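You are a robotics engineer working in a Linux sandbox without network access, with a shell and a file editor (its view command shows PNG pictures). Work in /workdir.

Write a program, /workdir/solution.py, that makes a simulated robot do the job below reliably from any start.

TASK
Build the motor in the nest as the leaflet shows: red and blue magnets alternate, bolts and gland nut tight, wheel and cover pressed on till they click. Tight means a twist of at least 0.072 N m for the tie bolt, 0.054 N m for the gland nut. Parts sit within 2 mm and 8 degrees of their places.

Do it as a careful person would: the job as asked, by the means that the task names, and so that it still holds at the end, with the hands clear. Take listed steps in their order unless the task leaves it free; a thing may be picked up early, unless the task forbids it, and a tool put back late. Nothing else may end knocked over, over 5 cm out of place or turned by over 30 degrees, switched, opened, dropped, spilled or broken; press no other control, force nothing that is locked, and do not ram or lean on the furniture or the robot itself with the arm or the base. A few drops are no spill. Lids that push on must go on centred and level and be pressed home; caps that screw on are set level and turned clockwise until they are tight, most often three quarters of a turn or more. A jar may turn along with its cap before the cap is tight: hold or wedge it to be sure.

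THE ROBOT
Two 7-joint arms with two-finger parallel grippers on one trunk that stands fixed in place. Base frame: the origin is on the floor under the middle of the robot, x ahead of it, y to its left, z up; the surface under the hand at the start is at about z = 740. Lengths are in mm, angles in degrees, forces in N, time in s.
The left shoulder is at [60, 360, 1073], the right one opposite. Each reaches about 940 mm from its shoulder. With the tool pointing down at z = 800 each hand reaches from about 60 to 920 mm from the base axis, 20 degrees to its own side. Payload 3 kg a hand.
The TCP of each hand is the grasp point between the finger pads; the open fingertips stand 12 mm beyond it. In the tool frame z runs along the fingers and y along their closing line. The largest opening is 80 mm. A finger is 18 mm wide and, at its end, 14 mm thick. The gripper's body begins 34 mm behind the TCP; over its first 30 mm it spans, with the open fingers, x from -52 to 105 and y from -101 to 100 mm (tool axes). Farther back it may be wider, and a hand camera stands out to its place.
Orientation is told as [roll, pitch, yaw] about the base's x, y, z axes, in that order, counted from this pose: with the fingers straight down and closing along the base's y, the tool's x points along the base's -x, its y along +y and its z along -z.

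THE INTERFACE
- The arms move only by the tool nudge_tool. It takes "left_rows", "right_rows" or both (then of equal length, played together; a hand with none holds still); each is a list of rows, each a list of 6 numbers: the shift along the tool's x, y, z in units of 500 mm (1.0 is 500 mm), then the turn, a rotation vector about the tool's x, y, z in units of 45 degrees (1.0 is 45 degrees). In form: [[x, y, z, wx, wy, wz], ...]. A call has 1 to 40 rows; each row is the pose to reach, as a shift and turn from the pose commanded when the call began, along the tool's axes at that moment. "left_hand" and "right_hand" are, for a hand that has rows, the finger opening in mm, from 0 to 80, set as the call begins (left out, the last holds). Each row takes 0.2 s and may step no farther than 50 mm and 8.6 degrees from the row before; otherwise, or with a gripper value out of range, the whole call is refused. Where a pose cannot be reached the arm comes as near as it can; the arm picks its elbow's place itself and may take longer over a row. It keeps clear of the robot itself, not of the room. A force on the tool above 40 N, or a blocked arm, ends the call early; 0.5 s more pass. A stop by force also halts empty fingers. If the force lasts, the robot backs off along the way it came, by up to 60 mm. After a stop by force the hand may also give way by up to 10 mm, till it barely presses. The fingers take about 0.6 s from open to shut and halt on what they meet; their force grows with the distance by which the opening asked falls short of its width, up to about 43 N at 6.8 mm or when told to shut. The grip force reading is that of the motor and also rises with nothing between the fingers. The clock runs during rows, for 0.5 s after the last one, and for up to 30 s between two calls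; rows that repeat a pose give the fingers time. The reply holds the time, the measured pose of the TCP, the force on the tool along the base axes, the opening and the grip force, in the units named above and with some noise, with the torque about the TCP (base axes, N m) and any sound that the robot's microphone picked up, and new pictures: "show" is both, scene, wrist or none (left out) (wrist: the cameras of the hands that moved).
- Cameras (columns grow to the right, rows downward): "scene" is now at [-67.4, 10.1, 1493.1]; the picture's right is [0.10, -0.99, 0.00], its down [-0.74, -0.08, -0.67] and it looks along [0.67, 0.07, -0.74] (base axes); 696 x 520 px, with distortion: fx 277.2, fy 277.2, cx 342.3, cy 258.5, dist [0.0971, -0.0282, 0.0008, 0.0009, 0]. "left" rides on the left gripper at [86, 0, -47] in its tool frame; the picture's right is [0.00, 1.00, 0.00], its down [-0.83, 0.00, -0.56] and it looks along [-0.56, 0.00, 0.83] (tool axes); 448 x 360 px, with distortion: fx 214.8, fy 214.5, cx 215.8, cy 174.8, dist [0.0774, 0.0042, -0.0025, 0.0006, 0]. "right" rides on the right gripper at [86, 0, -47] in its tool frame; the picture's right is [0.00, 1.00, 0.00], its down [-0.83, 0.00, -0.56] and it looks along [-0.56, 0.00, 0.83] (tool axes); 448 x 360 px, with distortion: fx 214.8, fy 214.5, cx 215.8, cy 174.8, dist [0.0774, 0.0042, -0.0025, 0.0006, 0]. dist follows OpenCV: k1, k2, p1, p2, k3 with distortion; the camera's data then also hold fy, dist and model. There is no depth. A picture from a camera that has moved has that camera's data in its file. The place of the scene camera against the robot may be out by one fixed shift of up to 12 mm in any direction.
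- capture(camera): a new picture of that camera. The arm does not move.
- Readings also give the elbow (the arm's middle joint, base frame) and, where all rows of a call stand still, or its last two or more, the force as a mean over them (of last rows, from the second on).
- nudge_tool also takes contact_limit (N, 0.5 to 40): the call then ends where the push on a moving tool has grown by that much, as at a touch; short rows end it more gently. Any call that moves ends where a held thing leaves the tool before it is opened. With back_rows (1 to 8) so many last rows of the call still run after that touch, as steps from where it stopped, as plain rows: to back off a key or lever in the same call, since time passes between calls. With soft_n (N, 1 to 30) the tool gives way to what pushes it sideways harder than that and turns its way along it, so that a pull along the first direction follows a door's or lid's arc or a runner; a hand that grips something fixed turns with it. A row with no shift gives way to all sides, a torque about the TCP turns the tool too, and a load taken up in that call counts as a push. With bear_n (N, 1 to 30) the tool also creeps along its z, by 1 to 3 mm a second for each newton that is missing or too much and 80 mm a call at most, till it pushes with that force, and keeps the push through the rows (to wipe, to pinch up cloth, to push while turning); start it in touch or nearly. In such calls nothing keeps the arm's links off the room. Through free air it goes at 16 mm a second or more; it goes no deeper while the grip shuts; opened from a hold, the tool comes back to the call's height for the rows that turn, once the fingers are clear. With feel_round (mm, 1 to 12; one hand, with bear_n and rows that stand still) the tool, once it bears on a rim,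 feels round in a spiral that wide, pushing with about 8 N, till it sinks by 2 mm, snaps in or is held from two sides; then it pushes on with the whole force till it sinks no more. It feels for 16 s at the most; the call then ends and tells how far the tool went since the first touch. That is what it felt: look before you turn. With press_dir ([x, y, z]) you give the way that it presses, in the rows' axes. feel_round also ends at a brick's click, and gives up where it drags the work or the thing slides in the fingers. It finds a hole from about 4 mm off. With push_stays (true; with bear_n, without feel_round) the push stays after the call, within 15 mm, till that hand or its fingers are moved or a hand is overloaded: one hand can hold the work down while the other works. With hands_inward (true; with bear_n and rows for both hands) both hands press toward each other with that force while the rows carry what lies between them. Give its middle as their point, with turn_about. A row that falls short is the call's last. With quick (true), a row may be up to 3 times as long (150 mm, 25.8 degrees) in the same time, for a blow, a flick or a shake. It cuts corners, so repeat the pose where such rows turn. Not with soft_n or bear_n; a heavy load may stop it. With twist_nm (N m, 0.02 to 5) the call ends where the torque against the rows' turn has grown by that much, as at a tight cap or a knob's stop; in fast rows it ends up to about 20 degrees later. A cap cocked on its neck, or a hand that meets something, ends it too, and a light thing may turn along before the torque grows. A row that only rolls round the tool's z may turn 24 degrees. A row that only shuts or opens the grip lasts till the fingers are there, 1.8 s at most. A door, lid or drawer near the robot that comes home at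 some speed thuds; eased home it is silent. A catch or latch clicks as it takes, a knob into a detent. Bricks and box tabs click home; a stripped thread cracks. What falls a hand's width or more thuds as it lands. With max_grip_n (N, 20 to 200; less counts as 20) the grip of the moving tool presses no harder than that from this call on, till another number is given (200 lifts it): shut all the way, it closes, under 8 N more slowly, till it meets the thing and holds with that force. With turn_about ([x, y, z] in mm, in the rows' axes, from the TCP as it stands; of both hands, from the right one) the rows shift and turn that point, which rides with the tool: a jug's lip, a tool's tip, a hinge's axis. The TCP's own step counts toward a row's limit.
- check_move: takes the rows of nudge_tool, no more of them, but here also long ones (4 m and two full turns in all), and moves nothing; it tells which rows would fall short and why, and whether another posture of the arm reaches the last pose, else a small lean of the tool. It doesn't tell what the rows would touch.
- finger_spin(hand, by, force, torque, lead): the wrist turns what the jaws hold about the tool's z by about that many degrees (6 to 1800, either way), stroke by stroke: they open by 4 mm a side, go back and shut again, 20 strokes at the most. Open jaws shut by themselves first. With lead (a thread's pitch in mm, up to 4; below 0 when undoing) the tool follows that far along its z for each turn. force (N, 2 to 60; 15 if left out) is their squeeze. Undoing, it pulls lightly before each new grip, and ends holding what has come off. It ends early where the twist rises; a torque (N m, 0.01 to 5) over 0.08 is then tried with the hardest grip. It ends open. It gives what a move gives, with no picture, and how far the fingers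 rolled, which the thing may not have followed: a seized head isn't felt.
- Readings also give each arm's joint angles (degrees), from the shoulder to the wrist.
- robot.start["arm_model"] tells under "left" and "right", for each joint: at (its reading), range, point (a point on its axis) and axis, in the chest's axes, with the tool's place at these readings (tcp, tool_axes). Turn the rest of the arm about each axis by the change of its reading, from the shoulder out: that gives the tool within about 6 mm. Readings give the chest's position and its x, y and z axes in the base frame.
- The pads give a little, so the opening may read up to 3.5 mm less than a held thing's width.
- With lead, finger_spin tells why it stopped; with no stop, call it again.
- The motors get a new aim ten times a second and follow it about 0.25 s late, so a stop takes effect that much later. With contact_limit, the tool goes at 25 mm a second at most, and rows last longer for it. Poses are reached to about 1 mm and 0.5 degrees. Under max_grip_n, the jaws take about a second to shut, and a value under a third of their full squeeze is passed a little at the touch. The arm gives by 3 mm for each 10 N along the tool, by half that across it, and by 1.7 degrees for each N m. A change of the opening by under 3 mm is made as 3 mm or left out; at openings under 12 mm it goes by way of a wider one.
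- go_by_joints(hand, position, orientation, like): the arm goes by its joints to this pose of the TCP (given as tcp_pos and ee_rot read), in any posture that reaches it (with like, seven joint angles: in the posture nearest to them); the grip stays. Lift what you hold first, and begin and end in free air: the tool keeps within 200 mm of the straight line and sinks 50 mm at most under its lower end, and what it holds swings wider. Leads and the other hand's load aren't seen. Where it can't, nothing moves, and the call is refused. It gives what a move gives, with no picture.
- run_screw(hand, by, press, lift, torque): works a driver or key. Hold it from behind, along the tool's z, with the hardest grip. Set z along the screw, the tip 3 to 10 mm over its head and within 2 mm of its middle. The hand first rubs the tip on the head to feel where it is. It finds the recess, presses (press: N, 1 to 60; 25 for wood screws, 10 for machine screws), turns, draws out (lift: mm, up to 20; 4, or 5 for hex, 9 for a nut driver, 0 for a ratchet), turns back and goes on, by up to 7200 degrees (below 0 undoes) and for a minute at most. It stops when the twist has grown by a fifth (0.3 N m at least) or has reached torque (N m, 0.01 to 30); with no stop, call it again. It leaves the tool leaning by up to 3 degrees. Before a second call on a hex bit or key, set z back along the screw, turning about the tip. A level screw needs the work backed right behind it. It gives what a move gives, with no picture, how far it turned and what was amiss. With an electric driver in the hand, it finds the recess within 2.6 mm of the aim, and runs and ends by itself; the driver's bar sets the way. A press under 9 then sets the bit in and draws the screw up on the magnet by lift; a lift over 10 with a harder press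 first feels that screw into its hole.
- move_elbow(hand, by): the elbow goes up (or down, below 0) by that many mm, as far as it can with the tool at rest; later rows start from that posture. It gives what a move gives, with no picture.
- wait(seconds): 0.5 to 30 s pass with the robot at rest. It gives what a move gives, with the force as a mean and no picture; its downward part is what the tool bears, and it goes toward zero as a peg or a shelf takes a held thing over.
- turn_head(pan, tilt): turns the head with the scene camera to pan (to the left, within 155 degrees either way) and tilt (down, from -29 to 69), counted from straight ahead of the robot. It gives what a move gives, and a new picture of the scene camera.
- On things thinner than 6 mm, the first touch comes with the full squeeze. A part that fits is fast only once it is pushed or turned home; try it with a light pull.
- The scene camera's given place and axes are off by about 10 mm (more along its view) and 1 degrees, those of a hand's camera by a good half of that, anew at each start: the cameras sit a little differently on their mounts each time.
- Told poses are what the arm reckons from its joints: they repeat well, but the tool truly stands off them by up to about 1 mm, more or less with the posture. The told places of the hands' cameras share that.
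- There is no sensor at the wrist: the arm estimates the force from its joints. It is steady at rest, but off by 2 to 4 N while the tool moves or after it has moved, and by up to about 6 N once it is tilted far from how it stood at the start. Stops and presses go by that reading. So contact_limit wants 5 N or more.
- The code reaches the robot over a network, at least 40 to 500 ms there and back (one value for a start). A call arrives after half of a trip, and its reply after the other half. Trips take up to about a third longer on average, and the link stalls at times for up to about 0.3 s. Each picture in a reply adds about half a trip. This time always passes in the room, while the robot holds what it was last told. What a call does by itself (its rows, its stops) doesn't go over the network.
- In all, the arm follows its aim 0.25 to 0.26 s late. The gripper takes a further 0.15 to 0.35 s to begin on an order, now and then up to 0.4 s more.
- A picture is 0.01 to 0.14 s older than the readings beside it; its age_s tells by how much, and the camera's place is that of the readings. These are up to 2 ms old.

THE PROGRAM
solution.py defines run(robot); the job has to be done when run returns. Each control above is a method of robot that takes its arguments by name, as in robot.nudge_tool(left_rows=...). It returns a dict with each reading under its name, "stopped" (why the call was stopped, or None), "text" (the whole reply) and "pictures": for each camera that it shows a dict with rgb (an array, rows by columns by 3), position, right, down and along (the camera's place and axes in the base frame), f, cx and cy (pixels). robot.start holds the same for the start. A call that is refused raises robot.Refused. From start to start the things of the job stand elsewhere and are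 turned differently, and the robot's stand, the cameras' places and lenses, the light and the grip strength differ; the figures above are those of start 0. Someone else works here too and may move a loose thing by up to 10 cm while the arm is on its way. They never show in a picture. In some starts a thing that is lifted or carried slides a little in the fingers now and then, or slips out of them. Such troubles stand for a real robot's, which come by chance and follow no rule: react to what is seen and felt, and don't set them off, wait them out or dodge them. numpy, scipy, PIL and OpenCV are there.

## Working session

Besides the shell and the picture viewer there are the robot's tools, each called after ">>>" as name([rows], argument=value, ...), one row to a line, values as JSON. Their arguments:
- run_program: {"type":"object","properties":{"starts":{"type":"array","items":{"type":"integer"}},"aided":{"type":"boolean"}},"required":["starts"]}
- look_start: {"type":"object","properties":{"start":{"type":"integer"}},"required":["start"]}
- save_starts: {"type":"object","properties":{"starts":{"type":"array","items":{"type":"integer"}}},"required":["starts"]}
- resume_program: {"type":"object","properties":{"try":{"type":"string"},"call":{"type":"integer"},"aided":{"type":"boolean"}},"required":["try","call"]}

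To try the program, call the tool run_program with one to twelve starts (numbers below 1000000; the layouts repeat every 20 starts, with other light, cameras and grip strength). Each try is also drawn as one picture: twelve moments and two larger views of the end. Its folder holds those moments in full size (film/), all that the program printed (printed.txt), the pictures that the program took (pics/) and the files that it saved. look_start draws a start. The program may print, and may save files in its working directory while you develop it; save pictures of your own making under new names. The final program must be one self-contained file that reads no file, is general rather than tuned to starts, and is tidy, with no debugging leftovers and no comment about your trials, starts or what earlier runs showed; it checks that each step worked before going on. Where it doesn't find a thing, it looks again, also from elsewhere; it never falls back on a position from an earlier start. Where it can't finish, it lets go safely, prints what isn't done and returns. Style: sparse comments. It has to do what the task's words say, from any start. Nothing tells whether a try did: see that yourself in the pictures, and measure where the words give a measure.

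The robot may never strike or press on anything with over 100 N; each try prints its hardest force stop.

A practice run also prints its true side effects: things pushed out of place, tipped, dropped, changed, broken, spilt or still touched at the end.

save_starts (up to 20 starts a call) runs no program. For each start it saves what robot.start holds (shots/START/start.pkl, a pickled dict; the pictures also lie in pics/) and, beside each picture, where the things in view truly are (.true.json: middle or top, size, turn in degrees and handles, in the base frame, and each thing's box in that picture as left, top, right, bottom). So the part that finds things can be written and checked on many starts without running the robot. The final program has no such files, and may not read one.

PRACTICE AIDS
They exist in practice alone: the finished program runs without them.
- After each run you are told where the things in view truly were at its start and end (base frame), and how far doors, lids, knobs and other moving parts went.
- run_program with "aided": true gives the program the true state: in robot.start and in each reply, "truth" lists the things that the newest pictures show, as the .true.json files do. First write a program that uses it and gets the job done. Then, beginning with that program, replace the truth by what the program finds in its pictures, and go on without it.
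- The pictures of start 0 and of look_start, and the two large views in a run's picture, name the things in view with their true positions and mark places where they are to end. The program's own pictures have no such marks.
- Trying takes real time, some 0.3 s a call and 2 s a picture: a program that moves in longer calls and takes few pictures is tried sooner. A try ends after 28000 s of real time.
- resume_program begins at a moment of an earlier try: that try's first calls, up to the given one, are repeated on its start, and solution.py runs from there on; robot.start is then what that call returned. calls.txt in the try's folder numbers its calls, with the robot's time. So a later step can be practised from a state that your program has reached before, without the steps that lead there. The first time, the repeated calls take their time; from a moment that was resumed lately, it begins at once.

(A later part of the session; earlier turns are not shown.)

```bash
cd /workdir/dev; cat v4_bench.py; cat v2_parts.py
```

```text
# ---------------------------------------------------------------- moving about the bench

@functools.lru_cache(500)
def placed(shape, *rows):
    """The bounds and the outline from above of each slab of the shape, at the pose with these rows."""
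    blocks = [apply(np.array(rows), slab.points) for slab in shape.slabs]
    return [((*block.min(0), *block.max(0)), hull(block)) for block in blocks]


class Bench:
    """What is known to stand where, and moves that keep clear of it."""

    def __init__(self, robot):
        self.robot = robot
        self.arms = [Arm(robot, "left"), Arm(robot, "right")]
        self.parts = kit()
        self.nest = self.leaflet = None

    def other(self, arm):
        return self.arms[arm is self.arms[0]]

    def things(self, *without):
        return [(shape, self.nest) for shape in FIXTURES] + [
            (p.shape, p.pose) for p in self.parts.values() if p.pose is not None and p not in without]

    def props(self):
        return [(PROPS, self.nest), (LEAFLET, self.nest @ pose(180) if self.leaflet is None else self.leaflet)]

    def around(self, point, *without):
        return [(shape, T) for shape, T in self.things(*without) if shape.distance(apply(inv(T), point)) < 130]

    def goal(self, part):
        """Where the part belongs, judged from the part that it goes onto."""
        T = self.nest @ part.seat
        if part.onto:
            base = self.parts[part.onto]
            seat = self.nest @ base.seat
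            turn = yaw_of(inv(seat) @ base.pose)
            B = base.pose @ pose(yaw=-turn + (wrap(turn, base.period) if base.period else 0))
            T = shifted(B, z=seat[2, 3] - B[2, 3]) @ inv(base.seat) @ part.seat
        return T

    def rise(self, points, side, above, *without):
        """How far each set of points has to rise to clear all things by these margins."""
        x, y, z = np.moveaxis(points, -1, 0).copy()
        need = TABLE + above - z
        things = self.things(*without) + self.props() + [(WALLS, self.nest)]
        bounds, outlines = zip(*(block for shape, T in things for block in placed(shape, *map(tuple, T.tolist()))))
        bounds = np.add(bounds, (-side, -side, 0, side, side, above))
        within = (bounds[:, 3:] >= (x.min(), y.min(), z.min())).all(1) & (bounds[:, :2] <= (x.max(), y.max())).all(1)
        for i in np.flatnonzero(within):
            x0, y0, _, x1, y1, top = bounds[i]
            near = (z < top) & (x > x0) & (x < x1) & (y > y0) & (y < y1)
            if near.any():
                near[near] = outlines[i].outside(points[near]) < side
                need[near] = np.maximum(need[near], top - z[near])
        return need.max(-1)

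    def rested(self, part, T):
        """The pose next to T in which the part lies flat on what is under it; T if there is none."""
        turns = lattice(12, 1.5)
        poses = np.array([about(apply(T, part.shape.middle), turn) @ T for turn in turns])
        ups = self.rise(spread(poses, np.vstack([part.shape.points, part.shape.skin(4)])), -2, 0, part)
        i = np.argmin(ups + 0.015 * np.linalg.norm(turns, axis=1))
        return shifted(poses[i], z=ups[i]) if abs(wrap(tilt_of(poses[i]), 90)) < 2.8 and -4 < ups[i] < 1.2 else T

    def bulk(self, arm, poses, gap):
        """Points on the hand, its fingers and its load at these poses."""
        points = [fingers(round(gap)).skin(8)]
        if arm.part:
            points.append(apply(inv(arm.grasp), arm.part.shape.skin(8)))
        return np.concatenate([arm.body(poses), spread(poses, np.vstack(points))], 1)

    def route(self, arm, T, gap):
        """Rows that go up, across and down to T; a load is carried no higher than it must be."""
        A = arm.target
        line = np.array([A] + arm.between(A, T, 10.0, 2.5))
        floor, least = 25 if arm.part or apart(A, T) < 130 else 135, min(300, arm.stretch(A), arm.stretch(T))
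        poses, z = line, line[:, 2, 3].copy()
        if arm.part and apart(A, T) > 60:
            z[1:-1] = z.min()
        along = np.linspace(0, max(apart(A, T), 4.0 * len(line)), len(line))
        fall = np.maximum(0, np.abs(along[:, None] - along) - 20)
        for _ in range(3):
            poses = np.array([arm.drawn_in(shifted(P, z=h - P[2, 3]), 0, least) for P, h in zip(line, z)])
            points = self.bulk(arm, poses, gap)
            need = np.maximum(self.rise(points, 12, 14), TABLE + floor - points[..., 2].min(1))
            if arm.part:
                need = np.maximum(need, self.rise(spread(poses @ inv(arm.grasp), arm.part.shape.points), 28, 20))
            z = ((z + np.maximum(need, 0))[None] - fall).max(1)
            z = np.minimum(np.maximum.accumulate(z), np.maximum.accumulate(z[::-1])[::-1])
            if need.max() < 1:
                break
        if z.max() > max(TABLE + 480, A[2, 3] + 1, T[2, 3] + 1):
            raise Trouble(f"the {arm.side} hand has no free way")
        poses = [arm.drawn_in(shifted(P, z=h - P[2, 3]), 0, least) for P, h in zip(line, z)]
        step = 30.0 if arm.part else 45.0
        rows = arm.between(A, poses[0], step / 2) + poses[:1] if z[0] > A[2, 3] + 1 else [A]
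        for P, following in zip(poses, poses[1:] + [None]):
            jump = following is not None and untwist(inv(rows[-1]) @ following)
            if following is None or np.linalg.norm(jump[:3]) > step or np.linalg.norm(jump[3:]) > 7.7:
                rows += arm.between(rows[-1], P, 48.0, 8.4)
        return rows + (poses[-1:] * 2 + arm.between(poses[-1], T, step / 2) if z[-1] > T[2, 3] + 1 else [T])

    def travel(self, arm, T, gap=None, **options):
        if arm.cramped or abs(arm.joints[2]) > 70:
            self.send_home(arm)
        arm.lift_elbow()
        gap = None if arm.part else gap
        rows = self.route(arm, T, max(arm.gap, gap or 0))
        if gap is not None and gap > arm.opening + 1:
            rows = self.clear_first(arm, rows, gap)
        stopped = arm.play(rows, gap=gap, **options)
        if stopped:
            raise Trouble(f"the {arm.side} arm was stopped on its way ({stopped})")

    def clear_first(self, arm, rows, gap):
        """Plays the rows up to where the fingers have room to open that far, and returns the rest."""
        tight = self.rise(spread([arm.target] + rows, fingers(round(gap)).skin(8)), 4, 4) > 0
        n = min(int(np.argmin(tight)), len(rows) - 1)
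        if n:
            arm.play(rows[:n])
        return rows[n:]

    def stand_back(self):
        for arm in self.arms:
            arm.move(shifted(arm.target, z=max(0, 1085 - arm.target[2, 3])), gap=80)
            arm.swing_to(arm.home)

    def send_home(self, arm):
        hang = max(0, apply(inv(arm.grasp), arm.part.shape.points)[:, 2].max() - 12) if arm.part else 0
        home = shifted(arm.home, z=hang)
        if arm.cramped or np.abs(untwist(inv(home) @ arm.tool)).max() > 20:
            if arm.target[2, 3] < 1040 + hang:
                above = arm.drawn_in(pose(*arm.target[:2, 3], 1060 + hang, heading(arm.target)) @ DOWN, 15)
                if arm.play(self.route(arm, above, arm.gap)):
                    arm.move(shifted(arm.target, z=above[2, 3] - arm.target[2, 3]))
            if arm.tool[2, 3] < 1020 + hang:
                raise Trouble(f"the {arm.side} arm cannot get clear")
            arm.swing_to(home)

    def look(self, arm, T, gap=None):
        self.travel(arm, T, gap, rest=3, show=True)
        return arm.view()

    def viewpoint(self, arm, point, facing, height=115.0, slant=22.0, *without):
        """A free pose in reach from which the camera sees the point from about that direction and height."""
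        poses, costs, things = [], [], self.around(point, *without)
        for turn, extra, less in itertools.product((0, 25, -25, 50, -50, 90, -90), (0, 25, 55, 100, 160), (0, 0.7 * slant)):
            h = height + extra
            ahead = MOUNT[0, 3] - h * np.tan(np.radians(slant - less))
            T = arm.leaned(pose(*point, facing + turn) @ pose(ahead, 0, h + MOUNT[2, 3]) @ DOWN, point)
            poses.append(T)
            costs.append(0.6 * abs(turn) + 0.4 * extra + 0.5 * less + 0.3 * lean(T) + 0.5 * arm.strain(T))
        costs = np.where(self.rise(self.bulk(arm, poses, 80), 15, 16) > 0, np.inf, costs)
        order = [i for i in np.argsort(costs) if np.isfinite(costs[i])]
        if not order:
            raise Trouble(f"the {arm.side} hand cannot get a view")
        open_ones = (i for i in order if unhidden(np.array([point]), (poses[i] @ MOUNT)[:3, 3], things)[0])
        return poses[next(open_ones, order[0])]

    def sideways(self, arm, T):
        """The direction square to the pose's that leaves the wrist most room."""
        return heading(T) - arm.sign * 90 * np.sign(arm.swing(T) + 45)


# ---------------------------------------------------------------- the kit (mm; z = 0 is a thing's underside)

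BOLT_HOLES = corners(23.5)
SLOTS = [(11.8, 0.0), (0.0, 11.8), (-11.8, 0.0), (0.0, -11.8)]

NEST = Shape(Slab(box(61, 61), 0, 6, "t"),
             Slab(box(42.5, 42.5, cut=6), 6, 40, "ts", [(Disc(19.5), 36.2, 41), Disc(5.3)]),
             *(Slab(box(*((4.6, 6.5, s * 35, t * 20.7) if k else (6.5, 4.6, t * 20.7, s * 35))), 40, 45)
               for k in (0, 1) for s in (-1, 1) for t in (-1, 1)),
             marks=[(Disc(19.5), 40), (Disc(5.3), 36.2)], step=2.0)
FLANGE = Shape(Slab(box(30, 30, cut=3), 3, 10, "ts", [(Disc(13.2), 6, 11), Disc(7)]),
               Slab(Disc(24.7), 10, 13.5, "", [Disc(13.6)]), Slab(Disc(19), 0, 3, "", [Disc(7)]),
               marks=[(Disc(14.2), 13.5), (Disc(7.1), 6), (Disc(24), 13.7), *((Disc(2.2, *c), 10) for c in BOLT_HOLES)],
               under=[(box(30, 30, cut=3), 3), (Disc(19), 0), (Disc(7), 0), *((Disc(2.2, *c), 3) for c in BOLT_HOLES)])
SHIELD = Shape(Slab(box(30, 30, cut=3), 0, 12.3, "ts", [Disc(6)]),
               Slab(Disc(23.9), 12.3, 16.2, "th", [Disc(21.6)]),
               *(Slab(Disc(2.6, *c), 12.3, 17) for c in corners(11.3)),
               *(Slab(Disc(1.3, *c), 17, 23.5) for c in corners(11.3)),
               marks=[(Disc(6), 12.5), *((Disc(2.55, *c), 12.3) for c in BOLT_HOLES)],
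               under=[(Disc(13.2), 0), *((Disc(2.55, *c), 0) for c in BOLT_HOLES), (box(30, 30, cut=3), 0)])
ROTOR = Shape(Slab(Disc(3.5), 0, 1.4), Slab(Disc(4.8), 1.4, 40, "sb"), Slab(Disc(6.5), 40, 45), Slab(Disc(16.4), 45, 76.5, "tsb"),
              Slab(Disc(4.8), 76.5, 107, "ts"), Slab(Disc(2.9), 107, 114.6, "ts"), step=1.0,
              marks=[(box(6.2, 2.2, x, y) if y else box(2.2, 6.2, x, y), 76.7) for x, y in SLOTS])
STATOR = Shape(Slab(box(29.7, 29.7, cut=17), 0, 52, "tsbh", [Disc(24.8)]), Slab(Disc(24.8), 4, 44, "", [Disc(17.5)]),
               Slab(box(2, 8, -32), 30, 42), under=[(Disc(24.8), 0)], step=1.6)
STATOR_PLUG = Shape(Slab(box(2, 8, -32), 30, 42, "ts"), step=0.8)
BEARING = Shape(Slab(Disc(12.9), 0.3, 7.9, "tb", [Disc(5)]), marks=[(Disc(10.7), 7.9), (Disc(7.1), 7.9), (Disc(4.95), 7.9)])
INNER_RACE = Shape(Slab(Disc(12.9), 0.3, 7.9), marks=[(Disc(7.1), 7.9)])
RING = Shape(Slab(Disc(16), 0.3, 3, "tb"), Slab(Disc(8), 3, 7.8, "th", [Disc(4.9)]), under=[(Disc(4.9), 0.3)])
WASHER = Shape(Slab(Disc(12), 0, 1.4, "t", [Disc(5.3)]))
MAGNET = Shape(Slab(box(6, 2), 1.2, 28.4, "tsb"), Slab(box(5.2, 1.2), 0, 29.6, "tb"), step=0.7)
BOLT = Shape(Slab(Disc(2.15), 0.6, 66, "s"), Slab(Disc(4.4), 66, 70, "tsb"), step=0.7)
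BOLT_HEAD = Shape(BOLT.slabs[1], step=0.7)
BOLT_HOLE = Shape(Slab(Disc(4), 62, 63, "h", [Disc(2.55)]), step=0.7)
BOARD = Shape(Slab(Disc(20.3), 0, 1.6, "t", [Disc(6.5)]), Slab(box(2.8, 6.2, -16), 1.6, 7.6, "t"),
              marks=[(Disc(3.1, *c), 1.6) for c in corners(11.3)],
              under=[(Disc(20.3), 0), (Disc(6.5), 0), *((Disc(3.1, *c), 0) for c in corners(11.3))])
WHEEL = Shape(Slab(Disc(12), 0, 9, "tsb"), Slab(Disc(6.5), 9, 10, "h", [Disc(3)]), step=1.0)
COVER = Shape(Slab(Disc(26.6), 0, 21.3, "tsb"), Slab(Disc(25), 21.3, 23), Slab(Disc(7.5), 23, 32, "th", [Disc(4.8)]),
              under=[(Disc(24.3), 0)], step=1.6)
NUT = Shape(Slab(Disc(11.8), 0, 11, "sb"), Slab(Disc(11), 11, 15, "th", [Disc(3.8)]), under=[(Disc(7.7), 0)], step=1.0)
DRIVER = Shape(Slab(Disc(3), 0, 85), Slab(Disc(13), 85, 118), Slab(box(6, 3.3, -24.7), 102, 108, "t"),
               Slab(rounded(20.8, 6), 118, 217, "tsb"), Slab(box(17, 17), 113, 221), step=1.6,
               marks=[(box(5, 1), 221), (box(1, 5), 221)])

# Fixtures in the nest's frame.
TRAY = Shape(Slab(box(22, 110, 80, 298), 0, 8, "t"),
             *(Slab(Disc(r, 80, y), 8, z) for y in (211, 269, 327, 385) for r, z in ((8, 16.8), (4.4, 24))), step=4)
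MAGNET_RACK = Shape(Slab(box(16, 72, -50, -170), 0, 16, "t"), step=4)
BOLT_RACK = Shape(Slab(box(14, 72, 105, -145), 0, 46, "t"), step=4)
TOOL_STAND = Shape(Slab(box(35, 95, 100, -350), 0, 70, "t"), step=4)
ROTOR_STAND = Shape(Slab(box(26, 26, 75, 125, cut=5), 0, 44, "th", [Disc(5.3, 75, 125)]), step=2)
BOARD_STAND = Shape(Slab(Disc(21, -35, -310), 0, 6), Slab(Disc(9, -35, -310), 6, 16.8))
FIXTURES = [NEST, TRAY, MAGNET_RACK, BOLT_RACK, TOOL_STAND, ROTOR_STAND, BOARD_STAND]
NEST_PLATE = Shape(NEST.slabs[0])
PROPS = Shape(Slab(Disc(4, 100, -395), 0, 100), Slab(Disc(17, 100, -395), 90, 198), Slab(box(100, 130, 395, 450), 0, 110), step=50)
WALLS = Shape(Slab(box(900, 50, 0, 705), 0, 900), Slab(box(50, 900, 525, 0), 0, 900), step=50)
LEAFLET = Shape(*(Slab(box(85 - 6.25 * k, 107, 82 + 6.25 * k, y), 0, 19.2 * (k + 1)) for k in range(13) for y in (-107, 107)),
                step=50)


class Hold:
    """Where the jaws can pinch a part: the width there, a point on its axis, how far the TCP stays short of that point,
    the turns of the jaws that suit (None: any) and how far they may sit off the middle. With placing, the part can go
    into the motor from this hold; with ends, the jaws close along its axis, out from it by that much."""

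    def __init__(self, width, z, short=0.0, jaws=None, aside=0.0, placing=False, girth=0.0, ends=False, out=0.0):
        self.width, self.short, self.jaws, self.aside, self.placing, self.out = width, short, jaws, aside, placing, out
        self.girth, self.ends, self.frame = max(girth, width), ends, pose(z=z, roll=90 * ends)


class Part:
    """seat and home are poses in the nest's frame; the part looks the same after each period of turn (0: round) and,
    with flips, upside down. Over its seat it meets the motor at the height entry and may be let go below the height
    loose. It is aimed at the part named onto. plug: the middle of its white connector, and its period without that.
    press: the opening with which the fingertips can press it down."""

    def __init__(self, name, shape, seat, entry, loose, holds, period=0, flips=False, home=None, onto=None, plug=None,
                 press=None):
        self.name, self.shape, self.seat, self.entry, self.loose, self.holds = name, shape, seat, entry, loose, holds
        self.period, self.flips, self.home, self.onto, self.plug, self.press = period, flips, home, onto, plug, press
        body = max(shape.slabs, key=lambda slab: slab.outline.r ** 2 * (slab.z1 - slab.z0))
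        self.flip, self.slender = pose(z=body.z0 + body.z1, roll=180), shape.height > 2 * holds[0].width
        self.pose, self.lost, self.oriented, self.fitted, self.fast, self.colour = None, False, True, False, False, 0

    @property
    def middle(self):
        return apply(self.pose, self.shape.middle)


def kit():
    square, eight, wide, flat = (0, 90, 180, 270), range(0, 360, 45), (90, 270), (0, 180)

    def top(*numbers):
        return Hold(*numbers, placing=True)

    def ends(length):
        return Hold(length, length / 2, 8, flat, ends=True)

    def bearing(name, z, entry, loose, short, y, onto):
        return Part(name, BEARING, pose(z=z), entry, loose, [top(25.6, 5.5, short)], 0, True, pose(80, y, 17), onto,
                    press=13 if onto else 0)

    parts = [
        Part("flange", FLANGE, pose(z=37), 6, 4.5, [top(60, 7, 7, square, 20)], 90),
        bearing("front bearing", 44, 7, 6.2, 9, 211, None),
        Part("rotor", ROTOR, pose(z=12), 40, 5,
             [top(9.6, 94), Hold(32.8, 56), Hold(9.6, 28), Hold(31.5, 60.7, 8, flat, ends=True, out=12)], 90),
        *(Part(f"magnet {i + 1}", MAGNET, None, 30, 18,
               [top(12, 27, 0, wide), Hold(12, 1, 0, wide), Hold(4, 1, 0, flat), ends(29.6)],
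               180, True, pose(-50, -116 - 36 * i, 4), "rotor") for i in range(4)),
        Part("balance ring", RING, pose(z=88.5), 38.5, 15, [top(32, 2, 5.5), top(16, 6, 9.8)], home=pose(80, 327, 17),
             onto="rotor", press=13),
        Part("stator", STATOR, pose(z=47.5), 80, 3, [top(59.4, 49, 2, eight), Hold(59.4, 8, 6, eight)], 360,
             plug=((-32, 0, 39), 45)),
        bearing("rear bearing", 97, 30, 12, 6, 269, "rotor"),
        Part("washer", WASHER, pose(z=105), 22, 10, [top(24, 1.2, 6)], 0, True, pose(80, 385, 17), "rotor", press=13),
        Part("shield", SHIELD, pose(z=97.5), 30, 3, [top(60, 9, 6, square, 20)], 90),
        *(Part(f"bolt {i + 1}", BOLT, pose(*c, 47), 63, 24,
               [Hold(4.4, 55.5, placing=True, girth=8.8), Hold(4.4, 34), Hold(4.4, 12), ends(69.6)],
               home=pose(105, -91 - 36 * i, 4), onto="shield") for i, c in enumerate(BOLT_HOLES)),
        Part("driver", DRIVER, pose(100, -306, 5), 65, 2, [top(42, 199, 0, square), Hold(42, 135, 0, square)], 360,
             home=pose(100, -306, 5)),
        Part("hall board", BOARD, pose(z=114.5), 12.5, 5, [top(40.6, 1.2, 7.5)], 360, home=pose(-35, -310, 17), onto="shield",
             plug=((-16, 0, 5), 90)),
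        Part("wheel", WHEEL, pose(z=119), 8, 4.5, [top(24, 6.5, 7.7)], flips=True, onto="rotor", press=0),
        Part("cover", COVER, pose(z=110), 20, 3.2, [top(53.2, 17, 2)], onto="shield", press=0),
        Part("gland nut", NUT, pose(z=137), 6, 4.6, [top(23.6, 10, 4)], onto="cover"),
    ]
    return {p.name: p for p in parts}
```

```bash
cd /workdir/dev; cat v5_sight.py
```

```text
# ---------------------------------------------------------------- seeing

LEVELS = (2, 4.5, 7, 10, 14, *range(18, 160, 4))


def attitudes(part, cloud, upright):
    """The turns in which to try the part on a cloud."""
    period = part.plug[1] if part.plug else part.period
    level = [pose(yaw=a) for a in range(0, period or 1, 10)]
    if upright:
        return level
    offsets = cloud - cloud.mean(0)
    x, y, z = np.linalg.eigh(offsets.T @ offsets)[1][:, -1]
    along, slope = np.degrees(np.arctan2(y, x)), np.degrees(np.arccos(np.clip(z, -1, 1)))
    axes = [(along + a, 88.2 if part.shape is BOLT else 90) for a in range(0, 180 if part.flips else 360, 12)]
    axes += [(along, slope), (along + 180, 180 - slope)]
    tilts = (20, 45, 68) if part.slender else (25, 55)
    axes += [(a, tilt) for a in range(0, 360, 30) for tilt in tilts + tuple(180 - t for t in tilts if not part.flips)]
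    turns = [pose(yaw=a, pitch=tilt) @ pose(yaw=spin) for a, tilt in axes
             for spin in range(0, period or 1, 90 if tilt == 90 or period > 90 else 30)]
    return turns + level + ([] if part.flips else [R @ pose(roll=180) for R in level])


def gold_rings(views, centre):
    """The board's pose, face up, that has its four rings where the views agree on spots of gold, and how plain those are."""
    maps = []
    for view in views:
        yellow = view.tint @ np.float32((1, -1))
        spots, field = (cv2.GaussianBlur(yellow, (0, 0), blur) for blur in (2, 6))
        maps.append(spots - np.maximum(field, np.median(yellow[view.bare > 0.5]) - 0.1))

    def gold(points):
        return np.mean([sample(image, view.project(points)) for image, view in zip(maps, views)], 0)

    points = lattice(36, 1.2, np.arange(-20, 24, 1.2)) + centre
    volume = gold(points).reshape(61, 61, -1)
    peaks = points[(volume == ndimage.maximum_filter(volume, 5)).ravel()]
    a, b, c = np.swapaxes(list(itertools.permutations(peaks[np.argsort(-gold(peaks))[:16]], 3)), 0, 1)
    x, z = unit(b - a), unit(np.cross(b - a, c - a))
    poses = np.tile(np.eye(4), (len(a), 1, 1))
    poses[:, :3] = np.stack([x, np.cross(z, x), z, (b + c) / 2 - 1.7 * z], -1)
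    plain = np.sort(gold(spread(poses, [(*p, 1.7) for p in corners(11.3)])), 1)[:, :2].mean(1) * (z[:, 2] > 0)
    return poses[plain.argmax()], plain.max()


class Sight(Bench):
    def find_nest(self):
        """A first place for the nest, from the pale fixtures on the green mat in the scene camera's picture."""
        g = lattice(450, 6.0)
        tops = np.max([np.where(s.outline.outside(g) < -3, s.z1, 0) for shape in FIXTURES for s in shape.slabs], 0)
        gap = np.min([s.outline.outside(g) for shape in FIXTURES for s in shape.slabs], 0)
        pale, green = (g + tops[:, None] * UP)[tops > 0][::4], g[(gap > 8) & (gap < 30) & (g[:, 0] < 60)][::8]
        shifts = lattice(260, 5.0) + (640, 50, TABLE)
        for pan, tilt in ((0, 48), (12, 42), (-12, 54)):
            view = View(self.robot.turn_head(pan=pan, tilt=tilt)["pictures"]["scene"])
            red = view.tint[..., 0] - np.median(sample(view.tint[..., 0], view.project(shifts[None, ::7])))
            red, found = np.clip(red / 0.25, 0, 1), []
            for yaw in range(-12, 13, 3):
                on, off = (sample(red, view.project(shifts[:, None] + apply(pose(yaw=yaw), p))).mean(1) for p in (pale, green))
                found.append(((on - off).max(), *shifts[(on - off).argmax()], yaw))
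            score, *place = max(found)
            if score > 0.45:
                return pose(*place)
        raise Trouble("the nest is not in sight")

    def find_leaflet(self, views):
        """Its foot is where none of the views shows the mat."""
        step, g = 4.0, lattice(520, 4.0)
        bare = np.zeros(len(g), bool)
        for view in views:
            uv = view.project(apply(self.nest, g))
            bare |= (sample(view.bare, uv) > 0.5) & view.within(uv)
        bare = bare.reshape(261, 261).T.astype(np.float32)
        inside, outside = (box(200 + d, 210 + d, 200).rim(12)[0] for d in (-4, 4))
        shifts, found = lattice(200, step)[:, :2] + (220, 0), []
        for yaw in range(-30, 31, 2):
            a, b = (sample(bare, (shifts[:, None] + p[p[:, 0] < 120] @ pose(yaw=yaw)[:2, :2].T) / step + 130).mean(1)
                    for p in (outside, inside))
            found.append(((a - b).max(), *shifts[(a - b).argmax()], 0, yaw))
        score, *place = max(found)
        if score > 0.4:
            self.leaflet = self.nest @ pose(*place)

    def on_bench(self, points):
        x, y, _ = np.moveaxis(apply(inv(self.nest), points), -1, 0)
        return (x > -335) & (x < 400) & (np.abs(y) < 628)

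    def strangers(self, view):
        """For each pixel: 1 where something unknown shows, -1 on the bare mat or a bare fixture, 0 where it is not told."""
        fixtures = [(shape, self.nest) for shape in FIXTURES]
        known = view.outline(self.things()[len(FIXTURES):] + view.blockers + self.props(), 2)
        known |= view.outline([(NEST_PLATE, self.nest)], 2) & ~view.outline([(Shape(NEST.slabs[1]), self.nest)], -2)
        near, within = view.outline(fixtures, 3), view.outline(fixtures, -2) & ~known
        uv = np.mgrid[:view.size[1]:4, :view.size[0]:4][::-1].transpose(1, 2, 0) + 1.5
        known |= ~np.kron(self.on_bench(view.on_level(uv, TABLE)).reshape(uv.shape[:2]), np.ones((4, 4), bool))
        bare = ~known & ~near
        mat = np.median(view.tint[bare], 0) if bare.sum() > 3000 else np.array([-0.25, -0.2])
        pale = np.median(view.tint[within], 0) - mat if within.sum() > 300 else np.array([0.3, -0.07])
        off = view.tint - mat
        off -= (near * np.clip(off @ pale / (pale @ pale), 0, 1.1))[..., None] * pale
        return np.where(known, 0, np.where(np.linalg.norm(off, axis=2) > 0.135, 1, -1)).astype(np.int8)

    def lumps(self, views, centre, span, step, heights):
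        """Clouds of points, largest first, at which the views agree that something unknown stands."""
        points = lattice(span, step, heights) + (*centre[:2], TABLE)
        grow = 3 if step < 3 else 2
        masks = [cv2.dilate(self.strangers(view).astype(np.float32), np.ones((grow, grow))) for view in views]

        def votes(q):
            return np.array([sample(mask, uv) * view.within(uv) for mask, view, uv in
                             ((m, v, v.project(q)) for m, v in zip(masks, views))])

        kept = np.concatenate([(votes(q) > 0.4).sum(0) >= 2 for q in np.array_split(points, 20)]) & self.on_bench(points)
        things = self.things() + self.props()
        for shape, T in things:
            kept[kept] = shape.distance(apply(inv(T), points[kept])) > 1
        q = points[kept]
        vote = votes(q)
        for row, view in zip(vote, views):
            row[row != 0] *= unhidden(q[row != 0], view.camera[:3, 3], things)
        kept[kept] = (vote > 0.4).sum(0) >= 2 + 3 * (vote < -0.6).sum(0)
        side = int(np.sqrt(len(points) / len(heights)))
        joined = ndimage.maximum_filter(kept.reshape(side, side, -1), (2 * grow - 3, 2 * grow - 3, 1))
        labels, count = ndimage.label(joined, np.ones((3, 3, 3)))
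        clouds = [points[kept][labels.ravel()[kept] == i + 1] for i in range(count)]
        return sorted(clouds, key=len, reverse=True)

    def overview(self, arm, height=300):
        """Pictures of this arm's half of the bench."""
        self.send_home(self.other(arm))
        views = []
        for x, y, turn in ((-200, 130, 0), (-200, 400, 0), (60, 420, 0), (80, 130, 0), (-30, 330, -90), (-30, 250, 90)):
            T = pose(*apply(self.nest, (x, arm.sign * y, height)), turn * arm.sign) @ DOWN
            views.append(self.look(arm, arm.drawn_in(T, 12), 80))
        return views

    def calibrate(self, arm):
        """Finds how the hand's camera sits, and the nest as this arm sees it; returns an overview."""
        self.send_home(self.other(arm))
        views = []
        for turn, height, ahead, tip in ((0, 230, -60, 0), (0, 160, -15, 0), (95, 160, -15, 0), (-80, 160, -15, 0),
                                         (-80, 175, -15, 20), (-80, 175, -15, -18), (-170, 160, -15, 0), (-170, 215, 20, 0)):
            centre = pose(*self.nest[:2, 3], TABLE + 40, arm.bearing(self.nest) + arm.sign * turn)
            views.append(self.look(arm, arm.drawn_in(centre @ pose(pitch=tip) @ pose(ahead, 0, height - 40) @ DOWN), 80))
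            if len(views) == 1 and arm is self.arms[0]:
                self.nest = scan(views, NEST, [self.nest], lattice(66, 2.0), blur=1.6)[0][1]
        marks = np.array([(0, 0, 40), (40, 40, 40), (-40, 40, 40), (0, -40, 40)])
        seen = [view.project(apply(scan([view], NEST, [self.nest], lattice(26, 2.0), blur=1.6)[0][1], marks)) for view in views]
        sigma = np.array([6, 6, 6, 0.8, 0.8, 0.8, 20, 20, 0.7, 3])

        def place(x, view):
            return inv(view.told @ twist(x[:6])) @ self.nest @ pose(*x[6:])

        def misfit(x):
            return np.concatenate([(v.pixels(apply(place(x, v), marks)) - uv).ravel() / 2 for v, uv in zip(views, seen)]
                                  + [x / sigma])

        first = least_squares(misfit, np.zeros(10), loss="cauchy").x
        first = refine(views, NEST, place, np.zeros(10), sigma / 4, (), (7, 5, 4, 3, 2), first, 0.15).x
        overview = self.overview(arm)
        fit = refine(views + overview, NEST, place, np.zeros(10), sigma / 4, (), (3, 2, 1.5, 1.5), first, 0.15)
        if fit.score < 0.4:
            raise Trouble(f"the {arm.side} camera could not be checked against the nest")
        arm.fix, found = twist(fit.x[:6]), self.nest @ pose(*fit.x[6:])
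        if arm is self.arms[0]:
            self.nest = shifted(found, z=TABLE - found[2, 3])
        change = self.nest[:3, 3] - found[:3, 3]
        arm.shift, arm.bias = arm.shift + change, arm.bias - change
        for view in overview:
            view.correct(arm.fix, change)
        return overview

    def look_round(self, point, height, count, *without):
        """Views of the point from up to four sides, by the arm that is best placed."""
        arm = min(self.arms, key=lambda a: np.linalg.norm(a.shoulder - point) + 0.15 * np.linalg.norm(a.tool[:3, 3] - point))
        self.send_home(self.other(arm))
        facing = arm.bearing(pose(*point))
        return [self.look(arm, self.viewpoint(arm, point, facing + arm.sign * turn, height, 22, *without), 80)
                for turn in ((0, -90, -170, 85) if count < 4 else (85, 0, -90, -170))[:count]]

    def recognise(self, part, views, cloud, upright):
        """The pose at the cloud in which the part matches the views best."""
        centre, others = cloud.mean(0), self.around(cloud.mean(0), part)
        T, plain = gold_rings(views, centre) if part.shape is BOARD else (None, 0)
        if plain > 0.14:
            best = max((settle(views, BOARD, T @ pose(yaw=a), (1, 1, 1, 3, 3, 3), others) for a in range(0, 360, 90)),
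                       key=lambda fit: fit.score)
            if best.score > 0.42:
                best.score += 0.1
                return best
        masks = np.array([self.strangers(view) for view in views])
        blobs = [view.outline([(Shape(Slab(hull(cloud), cloud[:, 2].min(), cloud[:, 2].max())), np.eye(4))], 3) & (mask > 0)
                 for view, mask in zip(views, masks)]

        def worth(score, T):
            skin = apply(T, part.shape.skin(4))
            buried = np.any([skin[:, 2] < TABLE - 3] + [shape.distance(apply(inv(T), skin)) < -2 for shape, T in others], 0)
            shown = np.concatenate([view.outline([(part.shape, T)], 2)[blob] for view, blob in zip(views, blobs)])
            unsupported = max(TABLE - skin[:, 2].min(), -self.rise(skin[None], 3, 0, part)[0])
            return (score * (1 if upright else min(1, 0.2 + shown.sum() / max(1, len(shown))))
                    - buried.mean() - np.clip(0.06 * (unsupported - 2.5), 0, 0.3))

        def overlap(T):
            outlines = np.array([view.outline([(part.shape, T)]) for view in views])
            return (outlines & (masks > 0)).sum() / max(1, (outlines & (masks != 0) | blobs).sum())

        def tumbled(T):
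            fit = settle(views, part.shape, T, (2, 2, 2, 8, 8, 8), others, windows=(5, 4, 3, 2, 1.5, 1.5))
            fit.score -= 0.16 if part.shape is WASHER else 0.06
            return fit

        poses = np.array([pose(*centre) @ R @ pose(*-part.shape.core) for R in attitudes(part, cloud, upright)])
        poses[:, 2, 3] += TABLE - spread(poses, part.shape.points)[..., 2].min(1)
        ups = self.rise(spread(poses, part.shape.skin(6)), -2, 0, part)
        poses = [*poses, *(shifted(T, z=up) for T, up in zip(poses, ups) if up > 1.5)]
        found = scan(views, part.shape, poses, lattice(24 if upright else 10, 1.5), others)
        found = [T for _, T in sorted(found[:200], key=lambda pair: -worth(*pair))]
        resting = [T for T in found if abs(wrap(tilt_of(T), 90)) < 2][:2 if upright else 6]
        fits = [settle(views, part.shape, T, (2, 2, 0.2, 0.6, 0.6, 5), others) for T in resting]
        if not upright:
            fits += [tumbled(T) for T in found[:6]]
            best = max(fits, key=lambda fit: worth(fit.score, fit.pose)).pose
            for T in (best, best @ part.flip):
                spins = [T @ pose(yaw=a) for a in range(0, part.plug[1] if part.plug else part.period or 1, 10)]
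                fits.append(tumbled(scan(views, part.shape, spins, lattice(2, 1, range(-2, 3)), others)[0][1]))
        most = max(1, *(fit.count for fit in fits))
        for fit in fits:
            fit.score = worth(min(fit.score, 0.3 + (fit.score - 0.3) * fit.count / most), fit.pose)
        best = max(fits, key=lambda fit: fit.score + 0.6 * overlap(fit.pose) * (part.shape in (MAGNET, BOLT)))
        told = np.concatenate([mask[view.outline([(part.shape, best.pose)])] for view, mask in zip(views, masks)])
        best.score *= min(1, 3 * (told > 0).sum() / max(30, (told != 0).sum()), 1 if upright else len(cloud) / 25)
        if part.shape is BOARD and (best.pose[2, 2] > 0) != (plain > 0.1):
            best.pose = best.pose @ part.flip
        if not upright and (T := self.other_way_round(part, views, best.pose, others)) is not None:
            best.pose = tumbled(T).pose
        return best

    def other_way_round(self, part, views, T, others):
        """The pose with the ends swapped, if the bolt's head or the rotor's brass band shows that it is the right one."""
        swapped = T @ part.flip
        if part.shape is BOLT:
            shifts = np.array([k * T[:3, 2] + z * UP for k in range(-7, 8) for z in range(-2, 3)])
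            swapped = scan(views, BOLT_HEAD, [T, swapped], shifts, others, blur=1.0)[0][1]
            return swapped if swapped[:3, 2] @ T[:3, 2] < 0 else None
        if part.shape is ROTOR:
            bands = [apply(P, [(*p, 46.3) for p in Disc(16.4).p]) for P in (T, swapped)]
            here, there = (self.redness(views, band[band[:, 2] >= np.median(band[:, 2])]) for band in bands)
            return swapped if there > here + 0.12 else None

    def examine(self, cloud):
        """Views from close by of a thing that may lie anyhow, and its cloud as they show it."""
        for _ in range(2):
            centre = cloud.mean(0)
            views = self.look_round(centre, 150, 3)
            cloud = max(self.lumps(views, centre, 90, 2.5, LEVELS) or [cloud],
                        key=lambda near: np.exp(-np.linalg.norm(near - centre, axis=1) / 15).sum())
            if np.linalg.norm(cloud.mean(0) - centre) < 25:
                break
        return views, cloud

    def identify(self, parts, clouds, views, upright):
        """Looks at one cloud after another till each of the parts has turned up; returns those that have not."""
        fits, best = [], []
        for cloud in clouds:
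            try:
                close, cloud = (self.look_round(np.r_[cloud.mean(0)[:2], TABLE + 15], 200, 2), cloud) if upright else self.examine(cloud)
            except Trouble:
                continue
            fits.append([(self.recognise(part, close, cloud, upright), close) for part in parts])
            scores = np.array([[fit.score for fit, _ in row] for row in fits])
            best = [(parts[j], *fits[i][j]) for i, j in zip(*linear_sum_assignment(scores, True))
                    if scores[i, j] > (0.36 if upright else 0.28)]
            if len(best) == len(parts) and min(fit.score for _, fit, _ in best) > 0.5:
                break
        for part, fit, _ in best:
            part.pose, part.lost = fit.pose if upright else self.rested(part, fit.pose), False
        for part, _, close in best:
            if part.plug:
                part.oriented = upright
                part.oriented = self.orient(part, close + views)
        return [part for part in parts if part.pose is None or part.lost]

    def orient(self, part, views):
        """Turns the part's pose to where its white connector shows; false if the views do not tell."""
        middle, period = part.plug
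        spot = np.array([(0, y, z) for y in (-4, 0, 4) for z in (-2, 2)]) + middle
        body = Slab(Disc(60), 0, 1.6) if part.shape is BOARD else part.shape.slabs[0]
        others = [(Shape(body), part.pose), *self.around(part.middle, part)]
        flips = [np.eye(4)] if part.oriented or part.shape is BOARD else [np.eye(4), part.flip]

        def shine(T):
            rgb = np.vstack([view.colours(apply(T, spot), others, view.image) for view in views])
            return max(1.0, np.median(2 * rgb[:, 0] - rgb[:, 1])) if len(rgb) > 3 else 0.0

        faces = sorted((max((part.pose @ pose(yaw=turn) @ F for F in flips), key=shine) for turn in range(0, 360, period)), key=shine)
        least, *_, second, first = map(shine, faces)
        sure = first > (1.25 * second + 4 if least else 1.8 * second + 10)
        if sure:
            part.pose = faces[-1]
        if sure and len(flips) > 1:
            part.pose = max((part.pose @ F for F in flips),
                            key=lambda T: scan(views, STATOR_PLUG, [T], lattice(1, 1, (-1, 0, 1)), others, blur=1.0)[0][0])
        return sure

    def redness(self, views, points):
        """Well over 0 where these points look red, well under 0 where they look blue."""
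        tints = np.vstack([view.colours(points, (), view.tint) for view in views])
        return float(np.median(tints @ (1, -1))) if len(tints) else 0.0

    def in_slot(self, magnet, views):
        """Whether the magnet's end shows in its colour, flush with the rotor."""
        rotor = self.parts["rotor"].pose
        grey = apply(rotor, [(*c, 77.3) for d in (8, 9, 10) for c in corners(d)])
        end = apply(self.goal(magnet), [(x, 0, 30.3) for x in range(-3, 4)])
        views = [view for view in views if unhidden(end[3:4], view.camera[:3, 3], [(Shape(*ROTOR.slabs[-2:]), rotor)])[0]]
        return bool(views) and (self.redness(views, end) - self.redness(views, grey) - 0.05) * magnet.colour > 0.25

    def uncovered(self, part, views):
        """Whether the part is the washer, and the bearing, whose rim looks like it, shows bare."""
        if part.shape is not WASHER:
            return False
        bearing = self.parts["rear bearing"]
        others = self.around(bearing.middle, part, bearing)
        return settle(views, INNER_RACE, bearing.pose, (0.5,) * 6, others, windows=(2, 1.5)).score > 0.38

    def follow(self, part, views, others, span=21):
        """Corrects the pose of a part in the motor, which may have been pushed a little, or turned within the span."""
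        turns = [part.pose @ pose(yaw=a) for a in (range(-span, span + 1, 3) if part.shape is ROTOR else (0,))]
        found = scan(views, part.shape, turns, lattice(1, 0.5), others)
        T = max(found, key=lambda f: f[0] - 0.001 * abs(yaw_of(inv(part.pose) @ f[1])))[1]
        fit = settle(views, part.shape, T, (0.4, 0.4, 0.3, 0.5, 0.5, 2), others, windows=(3, 2, 1.5, 1.5))
        if fit.score > 0.3 and fit.count > 60:
            part.pose = shifted(fit.pose, z=part.pose[2, 3] - fit.pose[2, 3])

    def survey(self):
        self.stand_back()
        self.nest = self.find_nest()
        views = [view for arm in self.arms for view in self.calibrate(arm)]
        self.find_leaflet(views)
        for part in self.parts.values():
            part.pose = None if part.home is None else self.nest @ part.home
        missing = [part for part in self.parts.values() if part.pose is None]
        for height in (None, 340, 270):
            views = [view for arm in self.arms for view in self.overview(arm, height)] if height else views
            clouds = self.lumps(views, self.nest[:3, 3], 640, 4, (3, 9, 16, 26, 40, 56, 72))[:len(missing) + 5]
            clouds[:len(missing)] = sorted(clouds[:len(missing)], key=lambda cloud: cloud[0, 1])
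            missing = self.identify(missing, clouds, views, height != 270)
            if not missing:
                return
        raise Trouble(f"the {missing[0].name} was not found")

    def find(self, part):
        """Looks for a lost part: round where it was last, then all over the bench."""
        last = part.pose
        middle = apply(last, part.shape.middle)
        try:
            views = self.look_round(np.r_[middle[:2], TABLE + 20], 210, 4, part)
            for place in (part.seat, part.home):
                seated = place is part.seat
                part.pose = last if place is None else self.goal(part) if seated else self.nest @ place
                if place is None or np.linalg.norm((part.middle - middle)[:2]) > 70 or seated and self.uncovered(part, views):
                    continue
                if self.in_slot(part, views) if seated and part.shape is MAGNET else self.confirm(part, views, 3, 0.5):
                    part.lost = False
                    return
            for other in self.parts.values():
                loose = other.home is None and other.pose is not None and not (other.fitted or other.lost)
                if loose and np.linalg.norm((other.middle - middle)[:2]) < 130 and not self.confirm(other, views, 7, keep=True):
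                    other.lost = True
                    self.find(other)
            for span, step, height in ((150, 2.5, 0), (640, 4, 300), (640, 4, 260)):
                part.pose = None
                if height:
                    views = [view for arm in self.arms for view in self.overview(arm, height)]
                clouds = self.lumps(views, self.nest[:3, 3] if height else middle, span, step,
                                    LEVELS[:5] + LEVELS[5:21:2] if height else LEVELS)
                if not self.identify([part], clouds[:5], views, False):
                    return
        finally:
            part.pose = last if part.lost else part.pose
        raise Trouble(f"the {part.name} was not found")

    def face(self, part):
        """The point of the part to aim the camera at."""
        points = apply(part.pose, part.shape.points)
        return np.r_[part.middle[:2], max(part.middle[2], points[:, 2].max() - 20)]

    def confirm(self, part, views, span, least=0.3, keep=False):
        """Corrects the part's pose from the views; false if they do not show it within the span. With keep, the pose
        stays, and a part that other things hide passes."""
        others = self.around(part.middle, part)
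        lying = 45 < tilt_of(part.pose) < 135
        cornered = lying or part.period and part.shape.radius > 20
        turns = np.arange(-(span // 3), span // 3 + 1) * span / 2.5 if cornered and span > 3 else (0,)
        foot = part.middle if tilt_of(part.pose) > 45 else part.pose[:3, 3]
        poses = [about(foot, a * UP) @ part.pose for a in turns]
        T = scan(views, part.shape, poses, lattice(span, 1.0), others, silhouette=4 * (lying and part.shape is BOLT))[0][1]
        fit = settle(views, part.shape, T, (1.5, 1.5, 0.5, 0.6, 0.6, 3), others, windows=(3, 2, 1.5, 1.5))
        if fit.score > least and not keep:
            part.pose = fit.pose
        return fit.score > least or keep and fit.count < 30

    def check_grasp(self, arm, view, doubt=False):
        """Corrects the grasp for what the part has moved in the fingers; false if the view does not show it there."""
        shape, others = arm.part.shape, self.around(arm.load[:3, 3])

        def fitted(grasp, sigma):
            fit = refine([view], shape, lambda x, _: inv(view.camera) @ view.tool @ twist(x) @ inv(grasp), np.zeros(6), sigma,
                         others, (3, 2, 1.5, 1.5), slack=0.15)
            fit.pose = grasp @ inv(twist(fit.x))
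            return fit

        tight, pads = (0.25, 0.3, 1.0, 0.7, 1.2, 0.5), lattice(8, 4)[:, [0, 2, 1]] + (0, 0, 3.5)
        fits = [fitted(arm.grasp, tight)]
        if doubt or fits[0].score < 0.4:
            for pitches, aside, most, sigma in ((range(-45, 46, 3), 12, 6, (1, 0.3, 1, 0.7, 2, 0.5)), ((0,), 0, 1, tight)):
                turns = [view.tool @ pose(pitch=a) @ inv(arm.taken) for a in pitches]
                slides = np.array([(x, 0, z) for x in range(-aside, aside + 1) for z in range(-5, 32)]) @ view.tool[:3, :3].T
                grasps = [inv(T) @ view.tool for _, T in scan([view], shape, turns, slides, others)[:most]]
                fits += [fitted(G, sigma) for G in grasps if shape.distance(apply(G, pads)).min() < 0.5]

        def worth(fit):
            moved = np.abs(untwist(inv(arm.taken) @ fit.pose))
            tipped = min(0.012 * moved[4], 0.08 + 0.002 * moved[4]) * (1 + (fit.score < 0.55))
            price = 0.06 * (fit is not fits[0]) + 0.02 * min(5, moved[0]) + tipped
            return fit.score * min(1, fit.count / max(1, fits[0].count)) ** 0.5 - price

        best = max(fits, key=worth)
        old, new = (apply(inv(G), shape.points) for G in (arm.grasp, best.pose))
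        moved = (np.linalg.norm(new - old, axis=1) > 1 + 0.008 * np.linalg.norm(old, axis=1)).any()
        if worth(best) > 0.25 and (moved or doubt):
            arm.grasp = best.pose
        return worth(best) > 0.25
```

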